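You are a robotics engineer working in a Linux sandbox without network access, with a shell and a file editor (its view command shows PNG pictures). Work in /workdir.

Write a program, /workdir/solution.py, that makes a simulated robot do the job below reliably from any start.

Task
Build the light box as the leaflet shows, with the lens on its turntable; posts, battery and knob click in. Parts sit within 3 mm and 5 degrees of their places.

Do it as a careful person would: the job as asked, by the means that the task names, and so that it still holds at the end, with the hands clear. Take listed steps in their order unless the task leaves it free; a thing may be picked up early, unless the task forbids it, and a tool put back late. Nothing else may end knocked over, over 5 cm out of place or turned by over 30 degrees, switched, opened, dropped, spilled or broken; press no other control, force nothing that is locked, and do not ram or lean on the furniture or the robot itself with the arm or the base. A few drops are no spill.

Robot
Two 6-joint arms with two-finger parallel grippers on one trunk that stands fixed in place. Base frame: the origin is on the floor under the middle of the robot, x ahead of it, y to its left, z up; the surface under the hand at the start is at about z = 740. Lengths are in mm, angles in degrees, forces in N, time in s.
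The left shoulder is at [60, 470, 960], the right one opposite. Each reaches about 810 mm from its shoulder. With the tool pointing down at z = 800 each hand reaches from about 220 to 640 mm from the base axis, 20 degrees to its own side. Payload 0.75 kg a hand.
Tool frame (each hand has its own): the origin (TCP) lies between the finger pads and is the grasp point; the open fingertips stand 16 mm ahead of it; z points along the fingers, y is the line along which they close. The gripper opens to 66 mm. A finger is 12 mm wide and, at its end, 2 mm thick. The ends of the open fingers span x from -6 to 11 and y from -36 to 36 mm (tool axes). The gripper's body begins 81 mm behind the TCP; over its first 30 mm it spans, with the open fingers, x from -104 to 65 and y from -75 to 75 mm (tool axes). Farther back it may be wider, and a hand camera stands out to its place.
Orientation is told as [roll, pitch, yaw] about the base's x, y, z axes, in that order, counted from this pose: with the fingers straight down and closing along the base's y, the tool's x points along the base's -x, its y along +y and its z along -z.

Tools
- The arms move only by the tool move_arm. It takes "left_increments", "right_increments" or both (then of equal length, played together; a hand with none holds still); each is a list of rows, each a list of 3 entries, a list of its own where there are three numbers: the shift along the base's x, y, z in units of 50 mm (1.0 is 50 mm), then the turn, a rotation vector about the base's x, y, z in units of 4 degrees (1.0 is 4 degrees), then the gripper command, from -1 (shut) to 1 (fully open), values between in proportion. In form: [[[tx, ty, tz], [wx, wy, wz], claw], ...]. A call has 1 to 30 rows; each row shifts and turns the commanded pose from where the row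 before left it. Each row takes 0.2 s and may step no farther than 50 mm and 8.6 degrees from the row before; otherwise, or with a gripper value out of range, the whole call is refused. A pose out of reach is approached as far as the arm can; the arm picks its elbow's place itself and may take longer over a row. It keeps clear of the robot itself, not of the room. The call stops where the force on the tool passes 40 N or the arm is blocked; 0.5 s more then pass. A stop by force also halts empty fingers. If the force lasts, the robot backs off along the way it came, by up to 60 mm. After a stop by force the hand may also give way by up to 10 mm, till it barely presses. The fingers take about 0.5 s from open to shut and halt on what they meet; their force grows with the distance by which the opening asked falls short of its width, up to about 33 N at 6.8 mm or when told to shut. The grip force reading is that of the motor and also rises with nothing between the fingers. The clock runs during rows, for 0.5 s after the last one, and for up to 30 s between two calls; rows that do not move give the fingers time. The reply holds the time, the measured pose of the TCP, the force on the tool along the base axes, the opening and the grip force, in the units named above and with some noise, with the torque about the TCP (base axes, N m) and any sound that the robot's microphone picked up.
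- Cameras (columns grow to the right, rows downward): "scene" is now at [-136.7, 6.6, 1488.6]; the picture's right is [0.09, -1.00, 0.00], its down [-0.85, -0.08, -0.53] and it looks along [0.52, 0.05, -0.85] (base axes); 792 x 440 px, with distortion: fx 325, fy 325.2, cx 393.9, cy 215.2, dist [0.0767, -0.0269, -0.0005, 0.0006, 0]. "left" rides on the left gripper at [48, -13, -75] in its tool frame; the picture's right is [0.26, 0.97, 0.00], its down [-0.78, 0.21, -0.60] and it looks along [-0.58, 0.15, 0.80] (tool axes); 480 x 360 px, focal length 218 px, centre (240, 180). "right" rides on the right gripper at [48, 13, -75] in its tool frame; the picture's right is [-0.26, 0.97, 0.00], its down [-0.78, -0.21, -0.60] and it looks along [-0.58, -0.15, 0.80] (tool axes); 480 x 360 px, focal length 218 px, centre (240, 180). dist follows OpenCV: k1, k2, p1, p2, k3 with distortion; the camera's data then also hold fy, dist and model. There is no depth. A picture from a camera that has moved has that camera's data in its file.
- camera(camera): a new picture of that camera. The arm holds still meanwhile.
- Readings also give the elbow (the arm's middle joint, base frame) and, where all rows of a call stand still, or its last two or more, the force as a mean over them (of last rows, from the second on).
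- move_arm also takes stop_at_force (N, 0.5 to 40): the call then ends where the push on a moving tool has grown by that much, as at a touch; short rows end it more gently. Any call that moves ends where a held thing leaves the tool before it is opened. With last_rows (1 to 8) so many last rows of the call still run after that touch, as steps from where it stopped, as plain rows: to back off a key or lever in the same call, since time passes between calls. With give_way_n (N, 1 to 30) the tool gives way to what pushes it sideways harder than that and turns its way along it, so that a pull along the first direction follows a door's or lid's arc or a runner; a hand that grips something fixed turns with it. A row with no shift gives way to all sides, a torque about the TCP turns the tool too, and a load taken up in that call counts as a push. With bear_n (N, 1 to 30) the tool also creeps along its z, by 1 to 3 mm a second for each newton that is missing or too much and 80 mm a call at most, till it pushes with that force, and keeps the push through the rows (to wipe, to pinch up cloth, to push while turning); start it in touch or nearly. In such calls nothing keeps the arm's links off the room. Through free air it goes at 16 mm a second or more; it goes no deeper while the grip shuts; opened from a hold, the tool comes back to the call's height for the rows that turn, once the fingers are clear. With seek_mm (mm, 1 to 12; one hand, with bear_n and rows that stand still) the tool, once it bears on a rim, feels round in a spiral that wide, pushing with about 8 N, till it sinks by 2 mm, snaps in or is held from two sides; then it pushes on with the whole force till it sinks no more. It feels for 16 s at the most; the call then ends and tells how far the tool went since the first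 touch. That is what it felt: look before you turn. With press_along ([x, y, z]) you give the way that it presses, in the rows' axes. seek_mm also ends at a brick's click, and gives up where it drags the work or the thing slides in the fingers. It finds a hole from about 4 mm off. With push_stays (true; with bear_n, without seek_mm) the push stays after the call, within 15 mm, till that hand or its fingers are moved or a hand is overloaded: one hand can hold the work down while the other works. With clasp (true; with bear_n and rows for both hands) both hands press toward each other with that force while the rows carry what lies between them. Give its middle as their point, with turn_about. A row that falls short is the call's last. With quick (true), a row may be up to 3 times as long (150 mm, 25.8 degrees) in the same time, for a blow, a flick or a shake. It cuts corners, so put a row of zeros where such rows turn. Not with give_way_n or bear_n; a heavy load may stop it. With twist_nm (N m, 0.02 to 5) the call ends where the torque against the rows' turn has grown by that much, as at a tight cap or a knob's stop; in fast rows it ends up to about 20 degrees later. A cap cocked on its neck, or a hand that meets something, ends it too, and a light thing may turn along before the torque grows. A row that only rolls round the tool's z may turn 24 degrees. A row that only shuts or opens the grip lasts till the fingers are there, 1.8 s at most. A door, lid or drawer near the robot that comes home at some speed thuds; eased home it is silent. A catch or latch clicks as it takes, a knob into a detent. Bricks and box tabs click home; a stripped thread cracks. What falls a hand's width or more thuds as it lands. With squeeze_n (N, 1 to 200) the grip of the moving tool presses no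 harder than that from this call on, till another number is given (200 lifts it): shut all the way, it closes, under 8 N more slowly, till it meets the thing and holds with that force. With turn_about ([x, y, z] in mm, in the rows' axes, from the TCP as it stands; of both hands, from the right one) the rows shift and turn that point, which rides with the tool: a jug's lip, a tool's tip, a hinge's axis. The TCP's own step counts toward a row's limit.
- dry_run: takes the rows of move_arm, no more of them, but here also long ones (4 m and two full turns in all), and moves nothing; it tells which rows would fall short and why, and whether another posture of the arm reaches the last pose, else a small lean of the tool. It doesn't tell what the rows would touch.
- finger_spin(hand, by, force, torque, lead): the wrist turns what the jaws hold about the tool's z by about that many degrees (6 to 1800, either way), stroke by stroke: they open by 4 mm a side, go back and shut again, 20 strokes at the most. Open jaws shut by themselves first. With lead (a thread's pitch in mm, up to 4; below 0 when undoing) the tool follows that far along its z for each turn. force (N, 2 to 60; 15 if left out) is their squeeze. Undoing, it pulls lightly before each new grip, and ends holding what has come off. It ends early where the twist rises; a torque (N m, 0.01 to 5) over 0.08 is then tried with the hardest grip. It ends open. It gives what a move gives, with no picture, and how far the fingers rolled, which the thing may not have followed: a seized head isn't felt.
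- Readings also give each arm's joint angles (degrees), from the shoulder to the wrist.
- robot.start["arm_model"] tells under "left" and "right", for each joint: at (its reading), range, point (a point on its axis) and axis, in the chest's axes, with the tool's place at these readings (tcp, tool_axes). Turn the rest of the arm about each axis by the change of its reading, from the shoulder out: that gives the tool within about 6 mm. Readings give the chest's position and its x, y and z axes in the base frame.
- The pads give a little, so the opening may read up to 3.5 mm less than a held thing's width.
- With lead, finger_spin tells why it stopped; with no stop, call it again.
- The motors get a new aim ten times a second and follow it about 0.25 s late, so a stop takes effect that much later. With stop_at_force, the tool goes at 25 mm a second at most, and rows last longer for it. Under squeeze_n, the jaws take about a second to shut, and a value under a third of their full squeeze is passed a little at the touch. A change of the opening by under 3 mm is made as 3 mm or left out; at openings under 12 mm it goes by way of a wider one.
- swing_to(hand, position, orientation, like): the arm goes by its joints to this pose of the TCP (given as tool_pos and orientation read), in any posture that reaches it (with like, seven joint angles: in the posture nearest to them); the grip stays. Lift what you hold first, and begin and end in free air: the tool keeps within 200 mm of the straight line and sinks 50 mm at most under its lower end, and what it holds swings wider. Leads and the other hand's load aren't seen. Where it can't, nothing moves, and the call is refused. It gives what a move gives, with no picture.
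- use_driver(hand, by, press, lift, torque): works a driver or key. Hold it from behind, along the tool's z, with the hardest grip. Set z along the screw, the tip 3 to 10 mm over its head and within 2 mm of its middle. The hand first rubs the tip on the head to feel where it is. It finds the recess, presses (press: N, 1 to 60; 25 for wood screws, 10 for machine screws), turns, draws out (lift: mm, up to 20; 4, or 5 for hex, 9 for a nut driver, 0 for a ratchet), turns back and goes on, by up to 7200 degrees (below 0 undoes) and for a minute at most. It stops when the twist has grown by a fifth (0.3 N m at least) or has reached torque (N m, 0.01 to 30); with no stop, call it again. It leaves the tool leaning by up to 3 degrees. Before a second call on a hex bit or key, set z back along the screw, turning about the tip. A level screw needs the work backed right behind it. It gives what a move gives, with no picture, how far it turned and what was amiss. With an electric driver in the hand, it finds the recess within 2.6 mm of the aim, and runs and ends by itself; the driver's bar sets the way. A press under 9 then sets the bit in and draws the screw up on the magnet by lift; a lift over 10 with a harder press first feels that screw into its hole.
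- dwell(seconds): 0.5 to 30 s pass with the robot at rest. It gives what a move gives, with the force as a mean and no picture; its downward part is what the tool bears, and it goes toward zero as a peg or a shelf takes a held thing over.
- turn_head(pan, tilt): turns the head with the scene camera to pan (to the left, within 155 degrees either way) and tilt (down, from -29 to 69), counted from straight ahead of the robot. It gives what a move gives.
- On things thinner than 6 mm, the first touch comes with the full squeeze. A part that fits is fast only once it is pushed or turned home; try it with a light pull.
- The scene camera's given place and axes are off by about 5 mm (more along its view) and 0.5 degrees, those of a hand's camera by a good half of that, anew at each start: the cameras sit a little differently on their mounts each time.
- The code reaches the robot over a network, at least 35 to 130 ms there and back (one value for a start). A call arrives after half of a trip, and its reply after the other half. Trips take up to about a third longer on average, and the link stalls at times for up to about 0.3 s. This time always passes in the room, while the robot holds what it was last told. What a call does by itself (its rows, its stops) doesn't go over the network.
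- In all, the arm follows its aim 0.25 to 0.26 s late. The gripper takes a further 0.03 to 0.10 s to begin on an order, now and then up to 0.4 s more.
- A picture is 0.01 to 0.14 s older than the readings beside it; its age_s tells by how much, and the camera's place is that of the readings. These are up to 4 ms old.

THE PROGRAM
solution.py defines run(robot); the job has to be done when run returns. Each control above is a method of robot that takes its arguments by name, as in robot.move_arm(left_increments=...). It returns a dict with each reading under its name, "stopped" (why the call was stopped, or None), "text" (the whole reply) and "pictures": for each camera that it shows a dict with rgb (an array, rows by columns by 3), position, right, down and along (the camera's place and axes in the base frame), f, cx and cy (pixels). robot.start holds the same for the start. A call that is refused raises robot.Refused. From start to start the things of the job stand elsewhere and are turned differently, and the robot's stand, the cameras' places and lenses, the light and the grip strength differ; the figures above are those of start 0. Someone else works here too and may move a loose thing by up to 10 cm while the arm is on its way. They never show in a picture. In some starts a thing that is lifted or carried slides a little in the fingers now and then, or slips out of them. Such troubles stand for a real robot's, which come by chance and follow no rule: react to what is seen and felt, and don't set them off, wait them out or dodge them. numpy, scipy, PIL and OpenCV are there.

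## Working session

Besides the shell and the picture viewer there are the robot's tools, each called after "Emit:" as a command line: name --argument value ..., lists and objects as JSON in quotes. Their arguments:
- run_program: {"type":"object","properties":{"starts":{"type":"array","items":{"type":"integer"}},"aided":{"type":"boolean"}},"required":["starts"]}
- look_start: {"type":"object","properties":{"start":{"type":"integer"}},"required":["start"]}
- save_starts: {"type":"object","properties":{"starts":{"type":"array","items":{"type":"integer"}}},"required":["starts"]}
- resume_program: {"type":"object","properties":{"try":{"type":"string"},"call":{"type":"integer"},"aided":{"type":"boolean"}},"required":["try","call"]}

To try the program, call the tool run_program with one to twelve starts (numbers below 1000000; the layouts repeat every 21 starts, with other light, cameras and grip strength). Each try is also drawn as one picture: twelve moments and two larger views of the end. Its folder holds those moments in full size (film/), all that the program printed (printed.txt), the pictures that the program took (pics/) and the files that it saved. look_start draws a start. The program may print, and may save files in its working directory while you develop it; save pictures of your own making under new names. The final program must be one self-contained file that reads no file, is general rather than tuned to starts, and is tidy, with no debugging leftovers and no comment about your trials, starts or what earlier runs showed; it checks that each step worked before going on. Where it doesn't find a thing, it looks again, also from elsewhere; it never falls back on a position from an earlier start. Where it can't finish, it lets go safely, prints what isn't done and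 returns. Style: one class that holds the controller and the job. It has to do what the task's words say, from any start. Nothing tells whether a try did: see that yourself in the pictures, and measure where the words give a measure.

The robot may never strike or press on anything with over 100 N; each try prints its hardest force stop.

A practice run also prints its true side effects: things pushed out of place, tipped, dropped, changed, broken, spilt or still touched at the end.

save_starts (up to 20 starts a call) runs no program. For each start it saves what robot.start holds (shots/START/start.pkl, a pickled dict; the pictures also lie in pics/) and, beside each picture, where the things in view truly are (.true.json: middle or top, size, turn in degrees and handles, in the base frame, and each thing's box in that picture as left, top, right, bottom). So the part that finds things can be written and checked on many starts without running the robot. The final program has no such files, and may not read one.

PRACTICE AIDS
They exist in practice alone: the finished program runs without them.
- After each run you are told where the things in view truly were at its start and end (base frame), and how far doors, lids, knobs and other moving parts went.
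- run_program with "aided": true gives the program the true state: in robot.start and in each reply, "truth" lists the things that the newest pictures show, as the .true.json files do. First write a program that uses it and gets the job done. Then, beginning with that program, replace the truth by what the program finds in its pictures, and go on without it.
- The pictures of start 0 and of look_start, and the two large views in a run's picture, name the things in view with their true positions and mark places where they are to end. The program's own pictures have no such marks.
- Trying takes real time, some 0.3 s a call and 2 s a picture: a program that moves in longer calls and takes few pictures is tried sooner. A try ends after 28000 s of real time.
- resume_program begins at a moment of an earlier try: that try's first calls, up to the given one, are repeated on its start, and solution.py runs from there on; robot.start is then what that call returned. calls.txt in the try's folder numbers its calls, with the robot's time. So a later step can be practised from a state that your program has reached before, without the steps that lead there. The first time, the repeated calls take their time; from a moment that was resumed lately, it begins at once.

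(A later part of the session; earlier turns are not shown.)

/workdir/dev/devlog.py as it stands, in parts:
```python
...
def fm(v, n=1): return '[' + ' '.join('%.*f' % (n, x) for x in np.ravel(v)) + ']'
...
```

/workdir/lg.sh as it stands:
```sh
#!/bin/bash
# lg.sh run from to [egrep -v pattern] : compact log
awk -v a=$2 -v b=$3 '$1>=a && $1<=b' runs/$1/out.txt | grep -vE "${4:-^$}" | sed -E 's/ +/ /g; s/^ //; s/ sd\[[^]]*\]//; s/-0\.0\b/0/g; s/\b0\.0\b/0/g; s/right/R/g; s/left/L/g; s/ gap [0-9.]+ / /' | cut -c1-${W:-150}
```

```bash
cd /workdir; for s in 1 3 7 9 14 20; do echo "--- $s"; grep -E "=====|##|> (draw|push|pick|set_down|hand|insert|press)|shove|!!|MEASURED|EXC|Trouble|plan_board" runs/014_start$s/out.txt | grep -v Trouble | sed -E 's/ +/ /g' | cut -c1-130 | head -42; done
```

```text
--- 1
 20 57 ===== 0 turntable deck [491.1 -14.9 767.9 -0.0 -0.0 0.0]
 22 61 > pick cost1.8 pad[-0 -0 19] way[-0.26 0.00 -0.97]
 31 78 > insert right
 49 105 MEASURED turntable [0.5 -2.5 1.0] sure True clicked False
 49 105 ===== 1 lens deck [490.7 -14.6 768.0 -0.0 -0.0 0.1]
 51 110 > pick cost1.2 pad[0 0 36] way[0.18 -0.18 -0.97]
 60 123 > insert right
 73 138 MEASURED lens [2.1 -1.6 0.7] sure True clicked False
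 73 138 ===== 2 knob deck [490.6 -14.8 768.0 -0.0 -0.0 0.1]
 83 164 plan_board [378.0 -14.8] cpu1
 83 164 > draw_board [-112.8 0.0 0.0]
 91 184 shove [-112.8 0.0 0.0] gone [-77.6 27.0 0.3] F [16 -4 2]
 97 194 > draw_board [-36.7 -27.9 0.0]
 105 209 shove [-36.7 -27.9 0.0] gone [-0.8 -0.5 0.2] F [2 14 13]
 111 218 ===== 2 knob deck [414.7 12.6 768.0 -0.0 -0.0 8.1]
 115 228 plan_board [378.0 12.4] cpu1
 115 228 > draw_board [-36.7 0.0 0.0]
 122 244 shove [-36.7 0.0 0.0] gone [-22.7 6.8 0.4] F [16 -13 -4]
 129 257 > draw_board [-15.6 -6.2 0.0]
 137 272 shove [-15.6 -6.2 0.0] gone [-1.0 1.2 0.6] F [16 -12 -2]
 143 281 ===== 2 knob deck [393.4 18.7 768.2 -0.0 -0.0 6.5]
 147 291 plan_board [393.4 18.7] cpu1
 147 291 > pick cost3.2 pad[-0 -0 12] way[0.43 -0.25 -0.87]
 151 298 !! stopped in row 8 (left hand): the force on the tool passed its limit at 40 N (the readings are from after the 
 151 298 ## TROUBLE the left arm was stopped: stopped in row 8 (left hand): the force on the tool passed its limit at 40 N (the re
 151 298 ===== 2 knob deck [393.5 18.7 768.2 0.0 -0.0 6.5]
 154 301 plan_board [393.5 18.7] cpu1
 154 301 > pick cost3.2 pad[0 0 12] way[0.43 -0.25 -0.87]
 158 306 !! stopped in row 3 (left hand): the force on the tool passed its limit at 47 N (the readings are from after the 
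 158 306 ## TROUBLE the left arm was stopped: stopped in row 3 (left hand): the force on the tool passed its limit at 47 N (the re
 158 306 ===== 2 knob deck [393.5 18.8 768.3 0.0 -0.0 6.5]
 161 309 plan_board [393.5 18.8] cpu1
 161 309 > pick cost3.1 pad[0 -0 12] way[0.43 -0.25 -0.87]
 163 313 !! stopped in row 5 (left hand): the force on the tool passed its limit at 44 N (the readings are from after the 
 163 313 ## TROUBLE the left arm was stopped: stopped in row 5 (left hand): the force on the tool passed its limit at 44 N (the re
 163 313 ## GAVE UP step
 163 313 ===== 3 battery deck [393.5 18.8 768.3 0.0 -0.0 6.5]
 163 313 plan_board [393.5 18.8] cpu1
 163 313 ===== 3 battery deck [393.5 18.8 768.3 0.0 -0.0 6.5]
 163 313 plan_board [393.5 18.8] cpu1
 163 313 ===== 3 battery deck [393.5 18.8 768.3 0.0 -0.0 6.5]
 163 313 plan_board [393.5 18.8] cpu1
--- 3
 18 50 ===== 0 turntable deck [486.9 -113.8 769.3 -0.0 -0.0 0.2]
 24 64 > pick cost0.9 pad[0 -0 19] way[-0.00 -0.00 -1.00]
 27 73 ## TROUBLE the turntable is not where it was
 27 73 ===== 0 turntable deck [486.6 -113.3 770.2 -0.0 -0.0 0.2]
 29 75 > pick cost2.3 pad[0 -0 19] way[0.00 -0.00 -1.00]
 31 80 ## TROUBLE the turntable is not where it was
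 31 80 ===== 0 turntable deck [486.7 -113.5 770.1 -0.0 -0.0 0.2]
 49 120 > pick cost1.2 pad[0 -0 19] way[-0.00 0.00 -1.00]
 51 123 ## TROUBLE the turntable is not where it was
 51 123 ===== 0 turntable deck [486.4 -113.6 770.2 -0.0 -0.0 0.3]
 53 125 > pick cost2.1 pad[0 -0 19] way[0.00 -0.13 -0.99]
 62 140 ## TROUBLE the fingers did not close on the turntable
 62 140 ===== 0 turntable deck [486.5 -113.7 770.0 -0.0 -0.0 0.3]
 77 172 ## GAVE UP step
--- 7
 20 57 ===== 0 turntable deck [541.9 -20.0 769.1 -0.0 -0.0 -0.6]
 22 61 > pick cost1.9 pad[-0 -0 19] way[0.37 -0.10 -0.92]
 31 75 > insert right
 46 96 MEASURED turntable [0.5 -1.9 0.6] sure True clicked False
 46 96 ===== 1 lens deck [541.9 -20.6 769.3 -0.0 -0.0 -0.6]
 48 100 > pick cost1.4 pad[0 0 36] way[0.33 -0.19 -0.92]
 57 113 > set_down right
 65 122 > pick cost1.4 pad[0 -0 36] way[0.33 -0.19 -0.92]
 73 131 > insert right
 90 156 MEASURED lens [1.8 -1.1 0.5] sure True clicked False
 90 156 ===== 2 knob deck [542.3 -20.2 768.8 -0.0 -0.0 -0.6]
 96 169 plan_board [378.0 -20.3] cpu1
 96 169 > draw_board [-165.1 0.0 0.0]
 104 190 shove [-165.1 0.0 0.0] gone [-134.0 -23.5 0.2] F [17 4 -1]
 110 199 > draw_board [-31.5 23.9 0.0]
 118 213 shove [-31.5 23.9 0.0] gone [-0.7 1.0 0.0] F [2 -13 10]
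 124 222 ===== 2 knob deck [409.3 -44.1 768.6 -0.0 -0.0 -0.5]
 130 241 !! stopped in row 4 (left hand): the force on the tool passed its limit at 40 N (the readings are from after the 
 130 241 ## TROUBLE the left arm was stopped: stopped in row 4 (left hand): the force on the tool passed its limit at 40 N (the re
 130 241 ===== 2 knob deck [409.4 -44.2 768.6 -0.0 -0.0 -0.6]
 150 293 ## TROUBLE the knob is not to be found
 150 293 ===== 2 knob deck [409.7 -44.2 768.7 -0.0 -0.0 -0.6]
 158 319 !! stopped in row 17 (left hand): the arm was blocked (hand on something outside); the commanded pose is now the 
 158 319 ## TROUBLE the left arm was stopped: stopped in row 17 (left hand): the arm was blocked (hand on something outside); the 
 158 319 ===== 2 knob deck [409.7 -44.3 768.7 -0.0 -0.0 -0.6]
 162 332 !! stopped in row 4 (left hand): the force on the tool passed its limit at 41 N (the readings are from after the 
 162 332 ## TROUBLE the left arm was stopped: stopped in row 4 (left hand): the force on the tool passed its limit at 41 N (the re
 162 332 ## GAVE UP step
 162 332 ===== 3 battery deck [409.6 -44.4 768.7 -0.0 -0.0 -0.6]
 167 348 !! stopped in row 4 (left hand): the force on the tool passed its limit at 40 N (the readings are from after the 
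 167 348 ## TROUBLE the left arm was stopped: stopped in row 4 (left hand): the force on the tool passed its limit at 40 N (the re
 167 348 ===== 3 battery deck [409.6 -44.5 768.7 -0.0 -0.0 -0.6]
 172 363 !! stopped in row 5 (left hand): the force on the tool passed its limit at 40 N (the readings are from after the 
 172 363 ## TROUBLE the left arm was stopped: stopped in row 5 (left hand): the force on the tool passed its limit at 40 N (the re
 172 363 ===== 3 battery deck [409.6 -44.5 768.7 -0.0 -0.0 -0.6]
 177 379 !! stopped in row 5 (left hand): the force on the tool passed its limit at 42 N (the readings are from after the 
 177 379 ## TROUBLE the left arm was stopped: stopped in row 5 (left hand): the force on the tool passed its limit at 42 N (the re
 177 379 ===== 3 battery deck [409.6 -44.5 768.7 -0.0 -0.0 -0.6]
 198 432 ## TROUBLE the knob is not to be found
 198 432 ===== 3 battery deck [409.9 -44.4 768.7 -0.0 -0.0 -0.6]
 219 484 ## TROUBLE the knob is not to be found
 219 484 ## GAVE UP step
--- 9
 20 52 ===== 0 turntable deck [489.1 -60.1 767.9 -0.0 0.0 0.7]
 22 56 > pick cost1.3 pad[0 0 19] way[0.03 0.13 -0.99]
 24 62 ## TROUBLE the turntable is not where it was
 24 62 ===== 0 turntable deck [488.7 -60.6 767.8 -0.0 0.0 0.7]
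 26 63 > pick cost1.6 pad[0 -0 19] way[-0.13 0.00 -0.99]
 35 77 > insert right
 55 106 MEASURED turntable [0.5 -2.1 0.2] sure True clicked False
 55 106 ===== 1 lens deck [488.6 -61.3 767.8 -0.0 0.0 0.6]
 57 111 > pick cost0.4 pad[-0 0 36] way[0.13 0.03 -0.99]
 66 125 > insert right
 82 147 MEASURED lens [2.1 -0.9 2.0] sure True clicked False
 82 147 ===== 2 knob deck [488.3 -61.7 767.7 -0.0 0.0 0.6]
 88 167 plan_board [378.0 27.8] cpu2
 88 167 > draw_board [-110.5 90.0 0.0]
 95 185 !! stopped in row 14 (right hand): the arm was blocked; the commanded pose is now the measured one 
 98 188 ## TROUBLE the right arm was stopped: stopped in row 14 (right hand): the arm was blocked; the commanded pose is now the m
 98 188 ===== 2 knob deck [472.3 -53.2 767.7 -0.0 0.0 0.6]
 98 188 plan_board [378.0 36.8] cpu3
 98 188 > draw_board [-94.3 90.0 0.0]
 105 202 !! stopped in row 12 (right hand): the arm was blocked; the commanded pose is now the measured one 
 108 205 ## TROUBLE the right arm was stopped: stopped in row 12 (right hand): the arm was blocked; the commanded pose is now the 
 108 205 ===== 2 knob deck [470.8 -52.1 767.8 -0.0 -0.0 1.2]
 108 205 plan_board [378.0 37.9] cpu2
 108 205 > draw_board [-92.8 90.0 0.0]
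 117 220 !! stopped in row 12 (right hand): the arm was blocked; the commanded pose is now the measured one 
 120 223 ## TROUBLE the right arm was stopped: stopped in row 12 (right hand): the arm was blocked; the commanded pose is now the 
 120 223 ===== 2 knob deck [470.9 -52.2 767.8 -0.0 -0.0 1.3]
 120 223 plan_board [378.0 37.8] cpu2
 120 223 > draw_board [-92.9 90.0 0.0]
 127 236 !! stopped in row 12 (right hand): the arm was blocked; the commanded pose is now the measured one 
 130 239 ## TROUBLE the right arm was stopped: stopped in row 12 (right hand): the arm was blocked; the commanded pose is now the 
 130 239 ===== 2 knob deck [471.1 -52.1 767.8 -0.0 -0.0 1.2]
 130 239 plan_board [378.0 37.9] cpu2
 130 239 > draw_board [-93.1 90.0 0.0]
 139 254 !! stopped in row 12 (right hand): the arm was blocked; the commanded pose is now the measured one 
 142 257 ## TROUBLE the right arm was stopped: stopped in row 12 (right hand): the arm was blocked; the commanded pose is now the 
 142 257 ## GAVE UP step
 142 257 ===== 3 battery deck [471.0 -52.1 767.8 -0.0 -0.0 1.2]
 142 257 plan_board [378.0 37.9] cpu2
 142 257 > draw_board [-93.0 90.0 0.0]
 150 271 !! stopped in row 12 (right hand): the arm was blocked; the commanded pose is now the measured one 
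 153 275 ## TROUBLE the right arm was stopped: stopped in row 12 (right hand): the arm was blocked; the commanded pose is now the 
--- 14
 20 55 ===== 0 turntable deck [538.3 -13.3 767.3 -0.0 -0.0 0.2]
 46 119 ===== 0 turntable deck [539.9 -7.3 767.5 -0.0 0.0 -0.7]
 71 183 ===== 0 turntable deck [538.1 -12.9 767.0 -0.0 0.0 0.2]
 97 251 ===== 0 turntable deck [538.2 -12.8 767.0 -0.1 0.0 0.2]
 125 324 ===== 0 turntable deck [538.1 -12.6 767.1 -0.1 0.0 0.1]
 155 400 ## GAVE UP step
--- 20
 21 56 ===== 0 turntable deck [489.1 -166.3 768.9 -0.0 0.0 0.1]
 23 60 > pick cost1.5 pad[0 -0 19] way[-0.13 -0.22 -0.97]
 31 71 > insert right
 135 186 ## TROUBLE the turntable does not go in
 135 186 ===== 0 turntable deck [488.5 -166.1 769.2 0.0 0.0 0.2]
 135 186 > insert right
 178 258 MEASURED turntable [0.3 -2.0 0.7] sure True clicked False
 178 258 ===== 1 lens deck [488.6 -165.5 769.2 0.0 0.0 0.2]
 180 263 > pick cost0.4 pad[-0 0 36] way[-0.00 0.00 -1.00]
 189 277 > insert right
 205 304 MEASURED lens [2.2 -2.3 1.2] sure True clicked False
 205 304 ===== 2 knob deck [488.0 -164.8 769.2 0.1 0.0 0.2]
 211 318 plan_board [440.0 -164.8] cpu0
 211 318 > draw_board [-48.1 0.0 0.0]
 220 340 shove [-48.1 0.0 0.0] gone [-38.0 -10.8 0.5] F [17 7 -2]
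 226 348 > draw_board [-12.0 11.4 0.0]
 233 359 shove [-12.0 11.4 0.0] gone [-0.5 -0.1 0.4] F [14 2 -1]
 239 367 ===== 2 knob deck [452.1 -176.1 769.2 0.0 0.0 2.0]
 243 374 plan_board [440.0 -176.1] cpu0
 243 374 > pick cost3.2 pad[-0 0 12] way[0.38 0.00 -0.92]
 246 380 ## TROUBLE the knob is not where it was
 246 380 ===== 2 knob deck [452.1 -176.1 769.2 0.0 0.0 2.0]
 249 382 plan_board [440.0 -176.1] cpu0
 249 382 > pick cost3.2 pad[0 0 12] way[0.38 0.00 -0.92]
 252 385 ## TROUBLE the knob is not where it was
 252 385 ===== 2 knob deck [452.1 -176.1 769.2 0.0 0.0 2.0]
 255 388 plan_board [440.0 -176.1] cpu0
 255 388 > pick cost3.2 pad[0 0 12] way[0.38 0.00 -0.92]
 258 391 ## TROUBLE the knob is not where it was
 258 391 ===== 2 knob deck [452.0 -176.1 769.2 0.0 0.0 1.9]
 261 394 plan_board [440.0 -176.1] cpu0
 261 394 > pick cost3.2 pad[-0 0 12] way[0.38 0.00 -0.92]
 264 397 ## TROUBLE the knob is not where it was
 264 397 ## GAVE UP step
 264 397 ===== 3 battery deck [452.0 -176.1 769.2 0.0 0.0 1.9]
 276 422 plan_board [440.0 -176.2] cpu0
 276 422 > pick cost2.7 pad[0 -0 46] way[-0.00 0.79 -0.61]
 284 434 > insert right
 297 458 !! snap
 302 461 MEASURED battery [1.1 -2.3 1.0] sure True clicked True
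 310 471 > draw_board [42.4 4.7 0.0]
 317 483 !! stopped in row 5 (right hand): the force on the tool passed its limit at 46 N (the readings are from after the 
```

View /workdir/runs/014_start7/film.png

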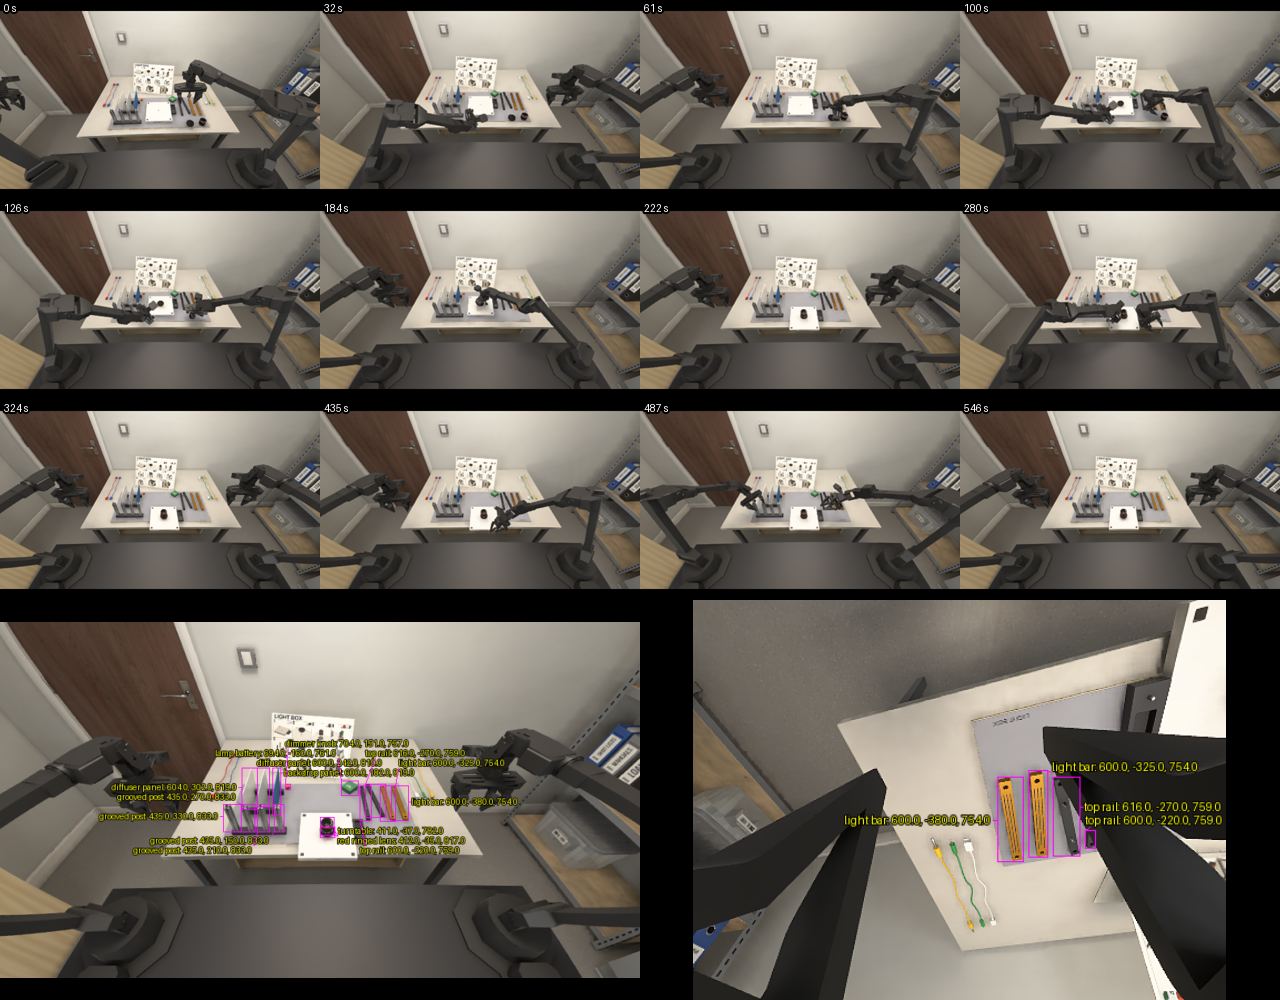

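```bash
cd /workdir && for s in 0 5 8 12 17 18; do echo "--- $s"; grep -E "=====|##|> (draw|push|pick|set_down|hand|press)|shove|!!|MEASURED|EXC|GUARD|plan_board" runs/014_start$s/out.txt | sed -E 's/ +/ /g; s/deck \[.*//; s/sure //;s/clicked //' | cut -c1-90 | head -44 | paste -sd'|' | sed 's/| *\([0-9]* [0-9]* =====\)/\n\1/g'; done
```

```text
--- 0
 19 51 ===== 4 post | 19 51 > pick cost1.3 pad[0 0 105] way[0.00 0.61 -0.79]| 43 94 !! snap| 48 98 MEASURED post [0.7 0.2 0.6] True True
48 98 ===== 5 post | 48 98 > pick cost1.5 pad[0 -0 105] way[0.00 0.61 -0.79]| 79 150 !! snap| 84 154 MEASURED post [0.6 -1.5 0.8] True True
84 154 ===== 6 post | 84 154 > pick cost1.5 pad[0 -0 105] way[0.00 0.71 -0.71]| 113 204 !! snap| 118 208 MEASURED post [0.4 1.0 0.7] True True
118 208 ===== 7 post | 118 208 > pick cost1.3 pad[-0 0 105] way[0.00 0.71 -0.71]| 142 247 !! snap| 147 251 MEASURED post [0.5 -0.1 0.3] True True
147 251 ===== 8 backdrop | 147 251 > pick cost3.6 pad[-24 0 125] way[0.79 -0.00 -0.61]| 200 353 ## TROUBLE the left arm can't go straight there
200 353 ===== 8 backdrop | 200 353 > hand_over left cost3.2 pad[24 0 125] way[-0.79 0.00 -0.61]| 409 645 ## TROUBLE the backdrop does not go in
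409 645 ===== 8 backdrop | 455 713 GUARD
--- 5
 22 62 ===== 4 post | 22 62 > pick cost1.5 pad[0 -0 105] way[0.00 0.79 -0.61]| 47 107 !! snap| 52 111 MEASURED post [0.9 -0.3 1.5] True True
52 111 ===== 5 post | 52 111 > pick cost1.3 pad[0 0 105] way[0.00 0.71 -0.71]| 75 153 !! snap| 80 157 MEASURED post [0.3 0.3 1.2] True True
80 157 ===== 6 post | 80 157 > pick cost1.3 pad[0 -0 105] way[0.00 0.71 -0.71]| 103 199 !! snap| 108 203 MEASURED post [0.3 0.3 0.7] True True
108 203 ===== 7 post | 108 203 > pick cost1.3 pad[0 -0 105] way[-0.38 -0.00 -0.92]| 134 255 !! snap| 139 258 MEASURED post [1.0 -2.6 0.6] True True
139 258 ===== 8 backdrop | 139 258 > pick cost2.8 pad[-12 -0 125] way[0.71 -0.00 -0.71]| 195 354 MEASURED backdrop [2.1 1.3 1.7] True False
195 354 ===== 9 diffuser | 195 354 > pick cost5.4 pad[-24 -0 125] way[0.92 -0.00 -0.38]| 415 663 GUARD
--- 8
 21 62 ===== 4 post | 21 62 > pick cost1.4 pad[0 0 105] way[0.00 0.50 -0.87]| 77 152 MEASURED post [0.0 0.0 0.0] False False
77 152 ===== 4 post | 83 170 > pick cost1.3 pad[-0 -0 105] way[0.00 0.50 -0.87]| 212 380 !! snap| 217 385 MEASURED post [0.3 0.4 1.6] True True
217 385 ===== 5 post | 217 385 > pick cost1.3 pad[0 0 105] way[0.00 0.71 -0.71]| 245 443 !! snap| 250 447 MEASURED post [0.7 0.1 0.9] True True
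250 447 ===== 6 post | 250 447 > pick cost1.9 pad[-0 0 105] way[-0.00 -0.79 -0.61]| 277 502 !! snap| 282 506 MEASURED post [0.3 0.7 0.5] True True
282 506 ===== 7 post | 303 563 ## TROUBLE the post is not to be found
303 563 ===== 7 post | 323 614 ## TROUBLE the post is not to be found
323 614 ===== 7 post | 343 666 ## TROUBLE the post is not to be found
343 666 ===== 7 post | 363 718 ## TROUBLE the post is not to be found
363 718 ===== 7 post | 383 770 ## TROUBLE the post is not to be found| 383 770 ## GAVE UP step
--- 12
 22 63 ===== 4 post | 22 63 > pick cost1.4 pad[0 -0 105] way[0.00 0.50 -0.87]| 47 107 !! snap| 52 111 MEASURED post [1.2 0.4 1.4] True True
52 111 ===== 5 post | 52 111 > pick cost1.4 pad[0 -0 105] way[0.00 0.61 -0.79]| 75 154 !! snap| 80 158 MEASURED post [1.1 -0.2 0.4] True True
80 158 ===== 6 post | 80 158 > pick cost1.6 pad[0 -0 105] way[0.00 0.71 -0.71]| 104 200 !! snap| 109 204 MEASURED post [0.9 0.3 1.1] True True
109 204 ===== 7 post | 109 204 > pick cost1.3 pad[0 -0 105] way[0.00 0.71 -0.71]| 133 241 !! snap| 138 245 MEASURED post [0.4 1.0 1.4] True True
138 245 ===== 8 backdrop | 138 245 > pick cost7.3 pad[-12 -0 125] way[0.38 -0.00 -0.92]| 148 266 > hand_over left cost3.5 pad[24 0 125] way[-0.79 0.00 -0.61]| 339 531 ## TROUBLE the backdrop does not go in
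339 531 ===== 8 backdrop | 464 702 GUARD
--- 17
 18 44 ===== 4 post | 18 44 > pick cost1.4 pad[0 -0 105] way[0.00 0.50 -0.87]| 43 87 !! snap| 48 91 MEASURED post [0.8 0.2 0.7] True True
48 91 ===== 5 post | 48 91 > pick cost1.4 pad[0 0 105] way[0.00 0.50 -0.87]| 80 156 !! snap| 85 160 MEASURED post [0.1 0.4 0.5] True True
85 160 ===== 6 post | 85 160 > pick cost1.5 pad[0 -0 105] way[0.00 0.71 -0.71]| 112 217 !! snap| 117 220 MEASURED post [1.1 0.3 0.5] True True
117 220 ===== 7 post | 117 220 > pick cost1.4 pad[-0 -0 105] way[0.00 0.61 -0.79]| 144 268 !! snap| 149 273 MEASURED post [0.4 0.7 1.5] True True
149 273 ===== 8 backdrop | 149 273 > pick cost3.9 pad[-24 0 125] way[0.87 -0.00 -0.50]| 361 568 ## TROUBLE the backdrop does not go in
361 568 ===== 8 backdrop | 441 673 GUARD
--- 18
 23 70 ===== 4 post | 23 70 > pick cost1.3 pad[0 0 105] way[0.00 0.61 -0.79]| 48 116 !! snap| 53 120 MEASURED post [0.7 0.6 1.0] True True
53 120 ===== 5 post | 53 120 > pick cost1.5 pad[0 0 105] way[0.00 0.61 -0.79]| 80 163 !! snap| 85 168 MEASURED post [0.5 -0.2 1.7] True True
85 168 ===== 6 post | 85 168 > pick cost1.5 pad[0 -0 105] way[0.00 0.71 -0.71]| 108 208 !! snap| 113 212 MEASURED post [2.9 -1.4 0.8] True True
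113 212 ===== 7 post | 113 212 > pick cost1.3 pad[0 0 105] way[0.00 0.71 -0.71]| 137 250 !! snap| 142 254 MEASURED post [0.6 0.1 1.3] True True
142 254 ===== 8 backdrop | 142 254 > pick cost4.7 pad[-36 0 125] way[0.79 -0.00 -0.61]| 334 502 ## TROUBLE the backdrop does not go in
334 502 ===== 8 backdrop | 334 502 > hand_over left cost3.2 pad[24 0 125] way[-0.79 0.00 -0.61]| 471 694 GUARD
```

```bash
cd /workdir && n=$(grep "===== 8" runs/014_start5/out.txt | head -1 | awk '{print $1}'); ./lg.sh 014_start5 $n $((n+75)) "fit .* deck"
```

```text
139 258 fit R post n139 met0.83 chi2 [-1.3 0.3 0.2 0 0.5 0.3] err[23.0 -22.8 -2.6] t0
139 258 MEASURED post [1.0 -2.6 0.6] sure True clicked True
139 258 ===== 8 backdrop deck [439.0 39.3 769.3 0 0 0.8]
139 258 > pick cost2.8 pad[-12 -0 125] way[0.71 -0.00 -0.71]
140 260 gap L 19.0 -> 19.2
140 260 way L [44 9 121 -67 33 -82] 3
142 266 fit L backdrop n92 met0.95 chi0 [0.3 -0.2 -0.4 -0.1 0 -0.1] err[162.4 -282.2 0.3] t0
143 267 slide L [452.9 239.7 903.6] short [-0.7 -0.3 -1.2] F [-3 2 1] 
144 268 creep L err [0.4 -0.3 0.1] F [-3 2 1] 
145 270 slide L [475.6 240.0 881.0] short [0.5 0.6 -0.3] F [-4 2 2] 
146 271 gap L 0 -> 1.9
147 275 slide L [475.6 240.0 1031.0] short [1.1 -0.3 0.9] F [1 0 -3] feet[-29.6 199.9 132.3 144.4 200.2 130.1]
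148 275 fit L backdrop n32 met0.95 chi0 [-0.8 -0.3 -0.5 -0.1 0.4 0] err[164.5 -280.3 -0.9] t1
148 275 > insert L
148 275 way L [29 42 38 39 76 119] 3
151 288 fit L backdrop n32 met0.75 chi0 [0.7 0 0.2 0 -0.2 0.1] err[-73.4 -120.4 -0.6] t1
151 288 uncertainty 4.10
151 288 way R [28 44 75 103 58 56] 4
154 300 fit R post n110 met0.95 chi0 [-0.1 0.1 -0.3 0 0.1 -0.1] err[22.5 -22.0 0] t0
154 300 fit R post n80 met0.64 chi0 [0 0.2 0.1 0 0 0] err[22.5 -22.1 0] t0
154 300 fit R post UNSEEN
154 300 fit R post n27 met0.89 chi1 [0.3 -0.2 0.2 0 0 0.1] err[22.4 -21.9 0] t0
154 300 fit R backdrop n35 met0.97 chi2 [-1.8 -1.0 1.1 -0.2 0.1 0.1] err[-72.2 -120.5 0.8] t1
154 300 uncertainty 1.52
154 300 way R [36 33 95 123 41 -41] 5
156 307 fit R post n27 met0.74 chi2 [-0.3 -0.7 0.6 0 0 0] err[22.5 -22.0 0] t0
156 307 fit R post n183 met0.92 chi1 [-0.2 0.2 0 0 0 -0.1] err[22.6 -22.2 0.1] t0
156 307 fit R post UNSEEN
156 307 fit R post UNSEEN
156 307 fit R backdrop n92 met0.76 chi27 [1.0 0.6 -2.0 -0.1 -0.3 0.1] err[-72.8 -120.9 -1.2] t1
156 307 uncertainty 0.39
157 308 slide L [534.3 59.9 1048.1] short [0.3 0.4 -1.2] F [8 -4 1] feet[94.8 85.5 149.6 95.7 -88.5 151.1]
158 308 fit R backdrop n94 met0.76 chi2 [0.1 -0.1 -0.2 0 0 0] err[-73.6 -116.1 -1.3] t1
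159 310 creep L err [-0.1 0.7 2.0 0.3 0.8 2.2] F [9 -6 2] feet[95.0 87.8 145.5 95.4 -86.2 145.7]
160 311 creep L err [-1.5 -1.7 0.4 -1.8 -1.7 1.2] F [7 -4 0] feet[93.6 85.3 143.9 93.2 -88.7 144.7]
161 312 creep L err [0.3 2.0 -1.5 1.0 2.0 -2.1] F [7 -5 -0] feet[95.4 89.0 142.0 96.1 -85.0 141.4]
162 313 creep L err [-0.1 0.6 -1.2 0.6 0.6 -1.3] F [8 -5 1] feet[95.0 87.6 142.3 95.7 -86.4 142.2]
163 314 creep L err [0 -1.6 1.9 -0.5 -1.6 3.1] F [10 -6 3] feet[95.1 85.4 139.7 94.6 -88.6 140.9]
164 314 fit R backdrop n96 met0.77 chi1 [-0.1 0.2 -0.1 0.2 0 0] err[-72.7 -114.7 -1.3] t0
165 316 bear 6 feet[94.4 86.7 138.9 94.5 -87.3 139.6] F [-6 6 7] gap 1.9
166 316 fit R backdrop n95 met0.81 chi1 [1.7 0.1 0 0.2 -0.7 0] err[-73.3 -116.2 -1.3] t1
168 318 slide L [534.8 60.0 1053.6] short [0.5 0.6 5.7] F [-9 5 -4] feet[94.1 86.3 148.3 93.6 -87.7 148.4]
169 318 fit L backdrop n33 met0.75 chi1 [0.3 0.1 -0.3 -0.1 -0.1 0] err[-71.5 -115.4 -1.8] t1
170 318 fit R backdrop n91 met0.81 chi1 [0.2 0.2 0.5 0.1 0 -0.1] err[-72.0 -115.6 -1.3] t0
170 318 uncertainty 0.57
170 318 way R [27 50 77 117 69 45] 5
172 326 fit R post n68 met0.85 chi1 [0 0.6 -0.5 0 0 0] err[22.3 -22.1 0] t0
172 326 fit R post n83 met0.78 chi0 [0 0.1 0 0 0 0] err[22.7 -22.2 0.1] t0
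172 326 fit R post UNSEEN
172 326 fit R post UNSEEN
172 326 fit R backdrop n29 met0.90 chi1 [0 -0.3 0.1 -0.1 0 0] err[-72.5 -115.7 -0.9] t0
172 326 uncertainty 0.43
172 326 way R [31 37 55 49 58 107] 4
174 332 fit R post n25 met0.84 chi0 [0 0 0 0 0 0] err[22.3 -22.2 0] t0
174 332 fit R post n71 met0.92 chi1 [0.1 0.4 -0.1 0 0 -0.1] err[22.7 -22.2 0.1] t0
174 332 fit R post UNSEEN
174 332 fit R post n111 met0.96 chi0 [0 -0.1 0.2 0 0 0] err[22.4 -21.8 0] t0
174 332 fit R backdrop n82 met0.77 chi1 [-0.2 -0.3 0 -0.1 0 0.1] err[-72.4 -115.7 -1.2] t0
174 332 uncertainty 0.37
175 333 slide L [534.5 60.1 1048.1] short [-0.6 0 2.0] F [12 -6 3] feet[94.8 87.2 147.2 95.1 -86.8 146.9]
176 333 fit R backdrop n83 met0.81 chi1 [0.1 -0.1 0 0 0 0.1] err[-72.5 -117.3 -1.5] t0
177 334 creep L err [-0.3 -1.2 -0.7 -1.0 -1.2 -0.7] F [11 -8 2] feet[94.7 85.8 142.8 94.1 -88.2 142.8]
178 336 creep L err [0.8 0.8 0.1 1.4 0.8 0.1] F [10 -6 1] feet[95.9 87.8 143.6 96.5 -86.2 143.6]
179 337 creep L err [-1.2 -0.3 -0.2 -1.6 -0.3 -0.4] F [10 -7 2] feet[93.9 86.7 143.3 93.5 -87.3 143.1]
180 338 creep L err [1.2 -0.3 1.6 1.8 -0.3 2.6] F [11 -6 2] feet[96.3 86.7 145.1 96.9 -87.3 146.1]
181 340 creep L err [0.6 0.5 2.0 0.6 0.5 2.5] F [10 -6 1] feet[95.7 87.5 143.7 95.7 -86.5 144.1]
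182 340 fit R backdrop n86 met0.87 chi1 [-0.3 0.3 -0.4 0.1 0.5 -0.2] err[-72.2 -117.5 -2.0] t0
183 341 bear 6 feet[92.8 89.7 129.8 91.0 -84.3 126.2] F [-7 3 -2] gap 1.9
184 341 fit R backdrop n93 met0.86 chi11 [0.5 2.3 -0.4 1.1 -0.2 0.6] err[-70.6 -117.0 -2.0] t1
185 342 creep L err [1.5 1.8 -0.1 1.6 1.8 -0.7] F [10 -6 1] feet[96.6 88.7 118.1 96.7 -85.3 117.5]
186 344 creep L err [1.8 -0.1 1.0 1.5 -0.1 1.6] F [11 -6 1] feet[96.8 86.9 97.1 96.5 -87.1 97.8]
187 346 creep L err [0.6 0.9 -2.7 1.1 0.9 -2.4] F [2 -1 1] feet[95.7 87.9 55.1 96.2 -86.1 55.4]
188 347 creep L err [0.6 0.8 -1.7 1.2 0.8 -1.8] F [1 1 2] feet[95.7 87.8 13.7 96.2 -86.2 13.7]
189 348 creep L err [0.8 -0.5 -0.1 1.6 -0.5 1.2] F [3 -2 6] feet[95.8 86.5 -0.1 96.6 -87.5 1.2]
190 350 creep L err [0.3 -0.6 1.3 0.9 -0.6 2.6] F [1 -0 5] feet[95.3 86.4 -0.2 95.9 -87.6 1.1]
192 352 gap L 19.0 -> 19.0
193 354 slide L [535.9 93.3 932.3] short [-0.2 -0.7 -0.5] F [9 -4 -1] 
194 354 fit L backdrop n113 met0.75 chi3 [1.3 -1.0 0.1 0.2 -1.2 0.2] err[-71.5 -116.5 -0.9] t0
195 354 fit R backdrop n87 met0.85 BOLD(0.69) chi1 [-2.1 0.8 0.8 -0.1 0.1 -0.9] err[-69.4 -117.4 -0.2] t0
195 354 MEASURED backdrop [2.1 1.3 1.7] sure True clicked False
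195 354 ===== 9 diffuser deck [439.8 39.3 769.3 0 0 0.8]
195 354 > pick cost5.4 pad[-24 -0 125] way[0.92 -0.00 -0.38]
195 354 way L [45 11 143 -123 51 -23] 4
198 367 fit L diffuser n135 met0.92 chi1 [-0.4 0.8 -0.4 0.1 0 0] err[222.7 -341.9 0.4] t0
199 368 slide L [432.8 299.5 889.6] short [-0.3 1.7 -0.3] F [-1 2 2] 
200 370 creep L err [0 -0.7 0.8] F [-3 2 2] 
201 371 slide L [462.3 299.9 877.4] short [-0.6 0.3 -0.5] F [-3 2 2] 
202 372 gap L 0 -> 1.9
203 376 slide L [462.3 299.9 1027.4] short [0.1 -1.3 1.1] F [0 -0 -4] feet[-28.8 261.6 131.2 145.2 262.1 130.5]
204 376 fit L diffuser n52 met0.98 chi0 [0.9 -0.7 0.3 -0.3 -0.3 0] err[224.0 -342.4 -0.5] t0
204 376 > insert L
205 381 way L [73 45 46 -66 75 -96] 2
207 385 fit L diffuser n52 met1.00 chi0 [0.5 0 -0.1 0 -0.1 0] err[-73.4 75.7 -2.1] t0
207 385 uncertainty 2.59
207 385 way R [24 34 69 49 79 -133] 2
209 392 fit R post n27 met0.81 chi0 [0 0 0.1 0 0 0] err[22.3 -22.1 0] t0
209 392 fit R post n50 met0.74 chi0 [0.1 0.1 0 0 0 0] err[22.7 -22.2 0.1] t0
209 392 fit R post n123 met0.88 chi2 [0 -0.3 0.2 0 0 -0.1] err[22.5 -21.8 0.1] t0
209 392 fit R post n87 met0.74 chi1 [-0.1 0.1 0.1 0 0 0] err[22.4 -21.9 0] t0
209 392 fit R diffuser n72 met0.82 chi0 [0.1 0.2 0 0 0.4 -0.1] err[-73.6 75.4 -1.0] t0
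209 392 uncertainty 0.55
209 392 way R [19 14 104 62 65 -67] 2
211 396 fit R post n116 met0.90 chi2 [-0.3 0.3 0 0 0 0] err[22.4 -22.1 0] t0
211 396 fit R post n70 met0.74 chi1 [0 0.5 0 0 0 -0.1] err[22.7 -22.2 0.1] t0
211 396 fit R post n59 met0.85 chi0 [0 0 -0.2 0 0 0] err[22.5 -21.8 0.1] t0
211 396 fit R post n101 met0.75 chi0 [0.1 -0.2 0.1 0 0 0.1] err[22.4 -21.9 0] t0
211 396 fit R diffuser n83 met0.94 chi1 [-0.2 -0.1 0.1 0 0 0] err[-73.6 75.5 -1.2] t0
211 396 uncertainty 0.41
212 398 slide L [407.3 -56.3 1043.6] short [-2.2 -1.3 -1.9] F [3 -12 -1] feet[-85.5 -93.6 151.2 88.5 -93.2 150.2]
213 398 fit R diffuser n84 met0.96 chi0 [0 -0.1 0 0 0 0] err[-73.1 69.1 -0.9] t0
214 399 creep L err [-0.8 -0.4 -2.0 -0.8 -1.0 -2.0] F [0 -1 1] feet[-87.7 -95.3 141.5 86.3 -96.0 141.5]
```

```bash
cd /workdir && cat > dev/mv.py <<'EOF'
import pickle,numpy as np
def moves(run):
    f=open(f'/workdir/runs/{run}/moves.pkl','rb'); out=[]
    while 1:
        try: out.append(pickle.load(f))
        except EOFError: return out
if __name__=='__main__':
    import sys
    from dv import *
    M=moves(sys.argv[1]); a,b=int(sys.argv[2]),int(sys.argv[3]); last={}
    for n,t,side,(o0,r0),orders,read,F,load,c1,c2 in M:
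        if a<=n<=b and (len(sys.argv)<5 or side==int(sys.argv[4])):
            o=orders[-1]
            print(n,'%.1f'%t,side,len(orders),c2[:6].ljust(6),'crept',fm(r0-last.get(side,r0),2),'dq',fm(read-r0,2),'lead',fm(o-read,2))
        last[side]=read
EOF
cd dev && python3 mv.py 014_start5 150 192 -1 | sed -E 's/-0\.00/0/g; s/0\.00/0/g; s/(^|[^0-9])0\./\1./g'; sed -i 's/spin(Z, D\[0\]\[.yaw.\]) @ shift(0, 22.5, 4)/spin(Z, D[0]["yaw"] + 90) @ shift(0, 22.5, 4)/' devlog.py; grep -c '"yaw"\] + 90' devlog.py
```

```text
150 287.7 -1 54 travel crept [.09 -.02 .01 -.02 .18 .05] dq [-10.99 40.34 -66.64 79.68 31.50 235.44] lead [.09 .47 .41 -.01 -.09 .44]
157 308.1 -1 3 slide  crept [-.02 .14 -.12 .10 -.05 -.05] dq [.57 -.91 1.88 -.51 -1.30 .02] lead [.12 -.38 -.77 -.54 .72 .43]
159 309.6 -1 3 creep  crept [0 0 0 0 0 0] dq [-.09 -.02 .71 -.11 -.13 -.46] lead [-.08 -.90 .58 -.16 -.42 -.29]
160 310.8 -1 3 creep  crept [0 0 0 0 0 0] dq [.17 -.02 .40 .31 -.29 -.32] lead [.04 -.97 .37 -.06 -.24 -.04]
161 312.1 -1 3 creep  crept [0 0 0 0 0 0] dq [-.16 -.10 .42 -.52 -.23 -.03] lead [-.09 -.92 .05 .07 -.08 -.04]
162 313.3 -1 3 creep  crept [0 0 0 0 0 0] dq [.06 -.05 .08 .17 -.15 -.02] lead [.13 -.98 .22 .35 -.07 -.14]
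163 314.5 -1 3 creep  crept [0 0 0 0 0 0] dq [-.01 .10 .43 .62 -.35 -.76] lead [.14 -1.12 .88 -.12 -.45 -.03]
165 316.0 -1 3 bear_d crept [0 0 0 0 0 0] dq [-.26 1.08 -1.87 .10 1.37 1.17] lead [.22 1.29 1.45 -1.12 -.04 -.24]
167 317.0 -1 1 insert crept [0 0 0 0 0 0] dq [.04 -.05 -.63 -.22 .34 .28] lead [-.04 .05 .63 .22 -.34 -.28]
168 318.4 -1 4 slide  crept [0 0 0 0 0 0] dq [.32 1.14 -3.65 -1.23 2.39 1.90] lead [.12 1.26 -1.97 -.56 1.04 .88]
175 333.1 -1 3 slide  crept [.02 .12 -.16 -.03 0 -.03] dq [.04 -.25 .57 -.40 -.39 .15] lead [.19 -1.48 .91 -.22 -.53 -.41]
177 334.5 -1 3 creep  crept [0 0 0 0 0 0] dq [.08 -.35 1.54 .31 -.96 -1.13] lead [.08 -1.51 1.17 .12 -.64 -.25]
178 335.8 -1 3 creep  crept [0 0 0 0 0 0] dq [-.14 -.61 .98 -.12 -.62 -.21] lead [-.06 -.90 .19 -.16 -.02 -.03]
179 337.0 -1 3 creep  crept [0 0 0 0 0 0] dq [.23 -.28 .55 -.02 -.13 -.21] lead [-.01 -.72 -.17 .28 .51 .10]
180 338.3 -1 3 creep  crept [0 0 0 0 0 0] dq [-.23 .05 -.34 .22 -.14 .04] lead [-.06 -.97 .59 .10 -.11 -.09]
181 339.5 -1 3 creep  crept [0 0 0 0 0 0] dq [.03 -.18 .56 -.05 -.11 -.34] lead [.20 -.85 .48 .21 -.29 .01]
183 341.0 -1 3 bear_d crept [0 0 0 0 0 0] dq [-.01 .89 .93 .17 .07 -.47] lead [-.12 .97 .01 -.26 .36 .63]
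185 342.4 -1 3 creep  crept [0 0 0 0 0 0] dq [-.49 -.21 2.70 1.40 -1.95 -2.20] lead [0 -1.23 .78 .39 -.45 -.11]
186 343.9 -1 4 creep  crept [0 0 0 0 0 0] dq [-.01 -.23 4.52 1.27 -3.37 -3.17] lead [.27 -.84 .13 -.06 .07 .37]
187 345.5 -1 5 creep  crept [0 0 0 0 0 0] dq [.02 .37 7.36 1.96 -5.91 -5.30] lead [.27 1.18 -.29 -.08 .34 .47]
188 347.1 -1 5 creep  crept [0 0 0 0 0 0] dq [0 2.33 3.68 2.07 -4.17 -4.48] lead [.26 .84 .56 .14 -.21 -.10]
189 348.5 -1 4 creep  crept [0 0 0 0 0 0] dq [-.04 .69 1.53 1.39 -1.77 -2.14] lead [.30 1.13 .22 -.36 .03 .25]
190 349.8 -1 3 creep  crept [0 0 0 0 0 0] dq [.01 .01 0 .02 .08 -.01] lead [.29 1.16 .22 -.64 .22 .20]
191 350.6 -1 1 let_go crept [0 0 0 0 0 0] dq [.01 -.05 .08 .01 -.06 -.08] lead [-.01 .05 -.08 -.01 .06 .08]
192 351.6 -1 1 set_ga crept [0 0 0 0 0 0] dq [-.01 0 -.02 -.01 .02 .01] lead [.01 0 .02 .01 -.02 -.01]
1
```

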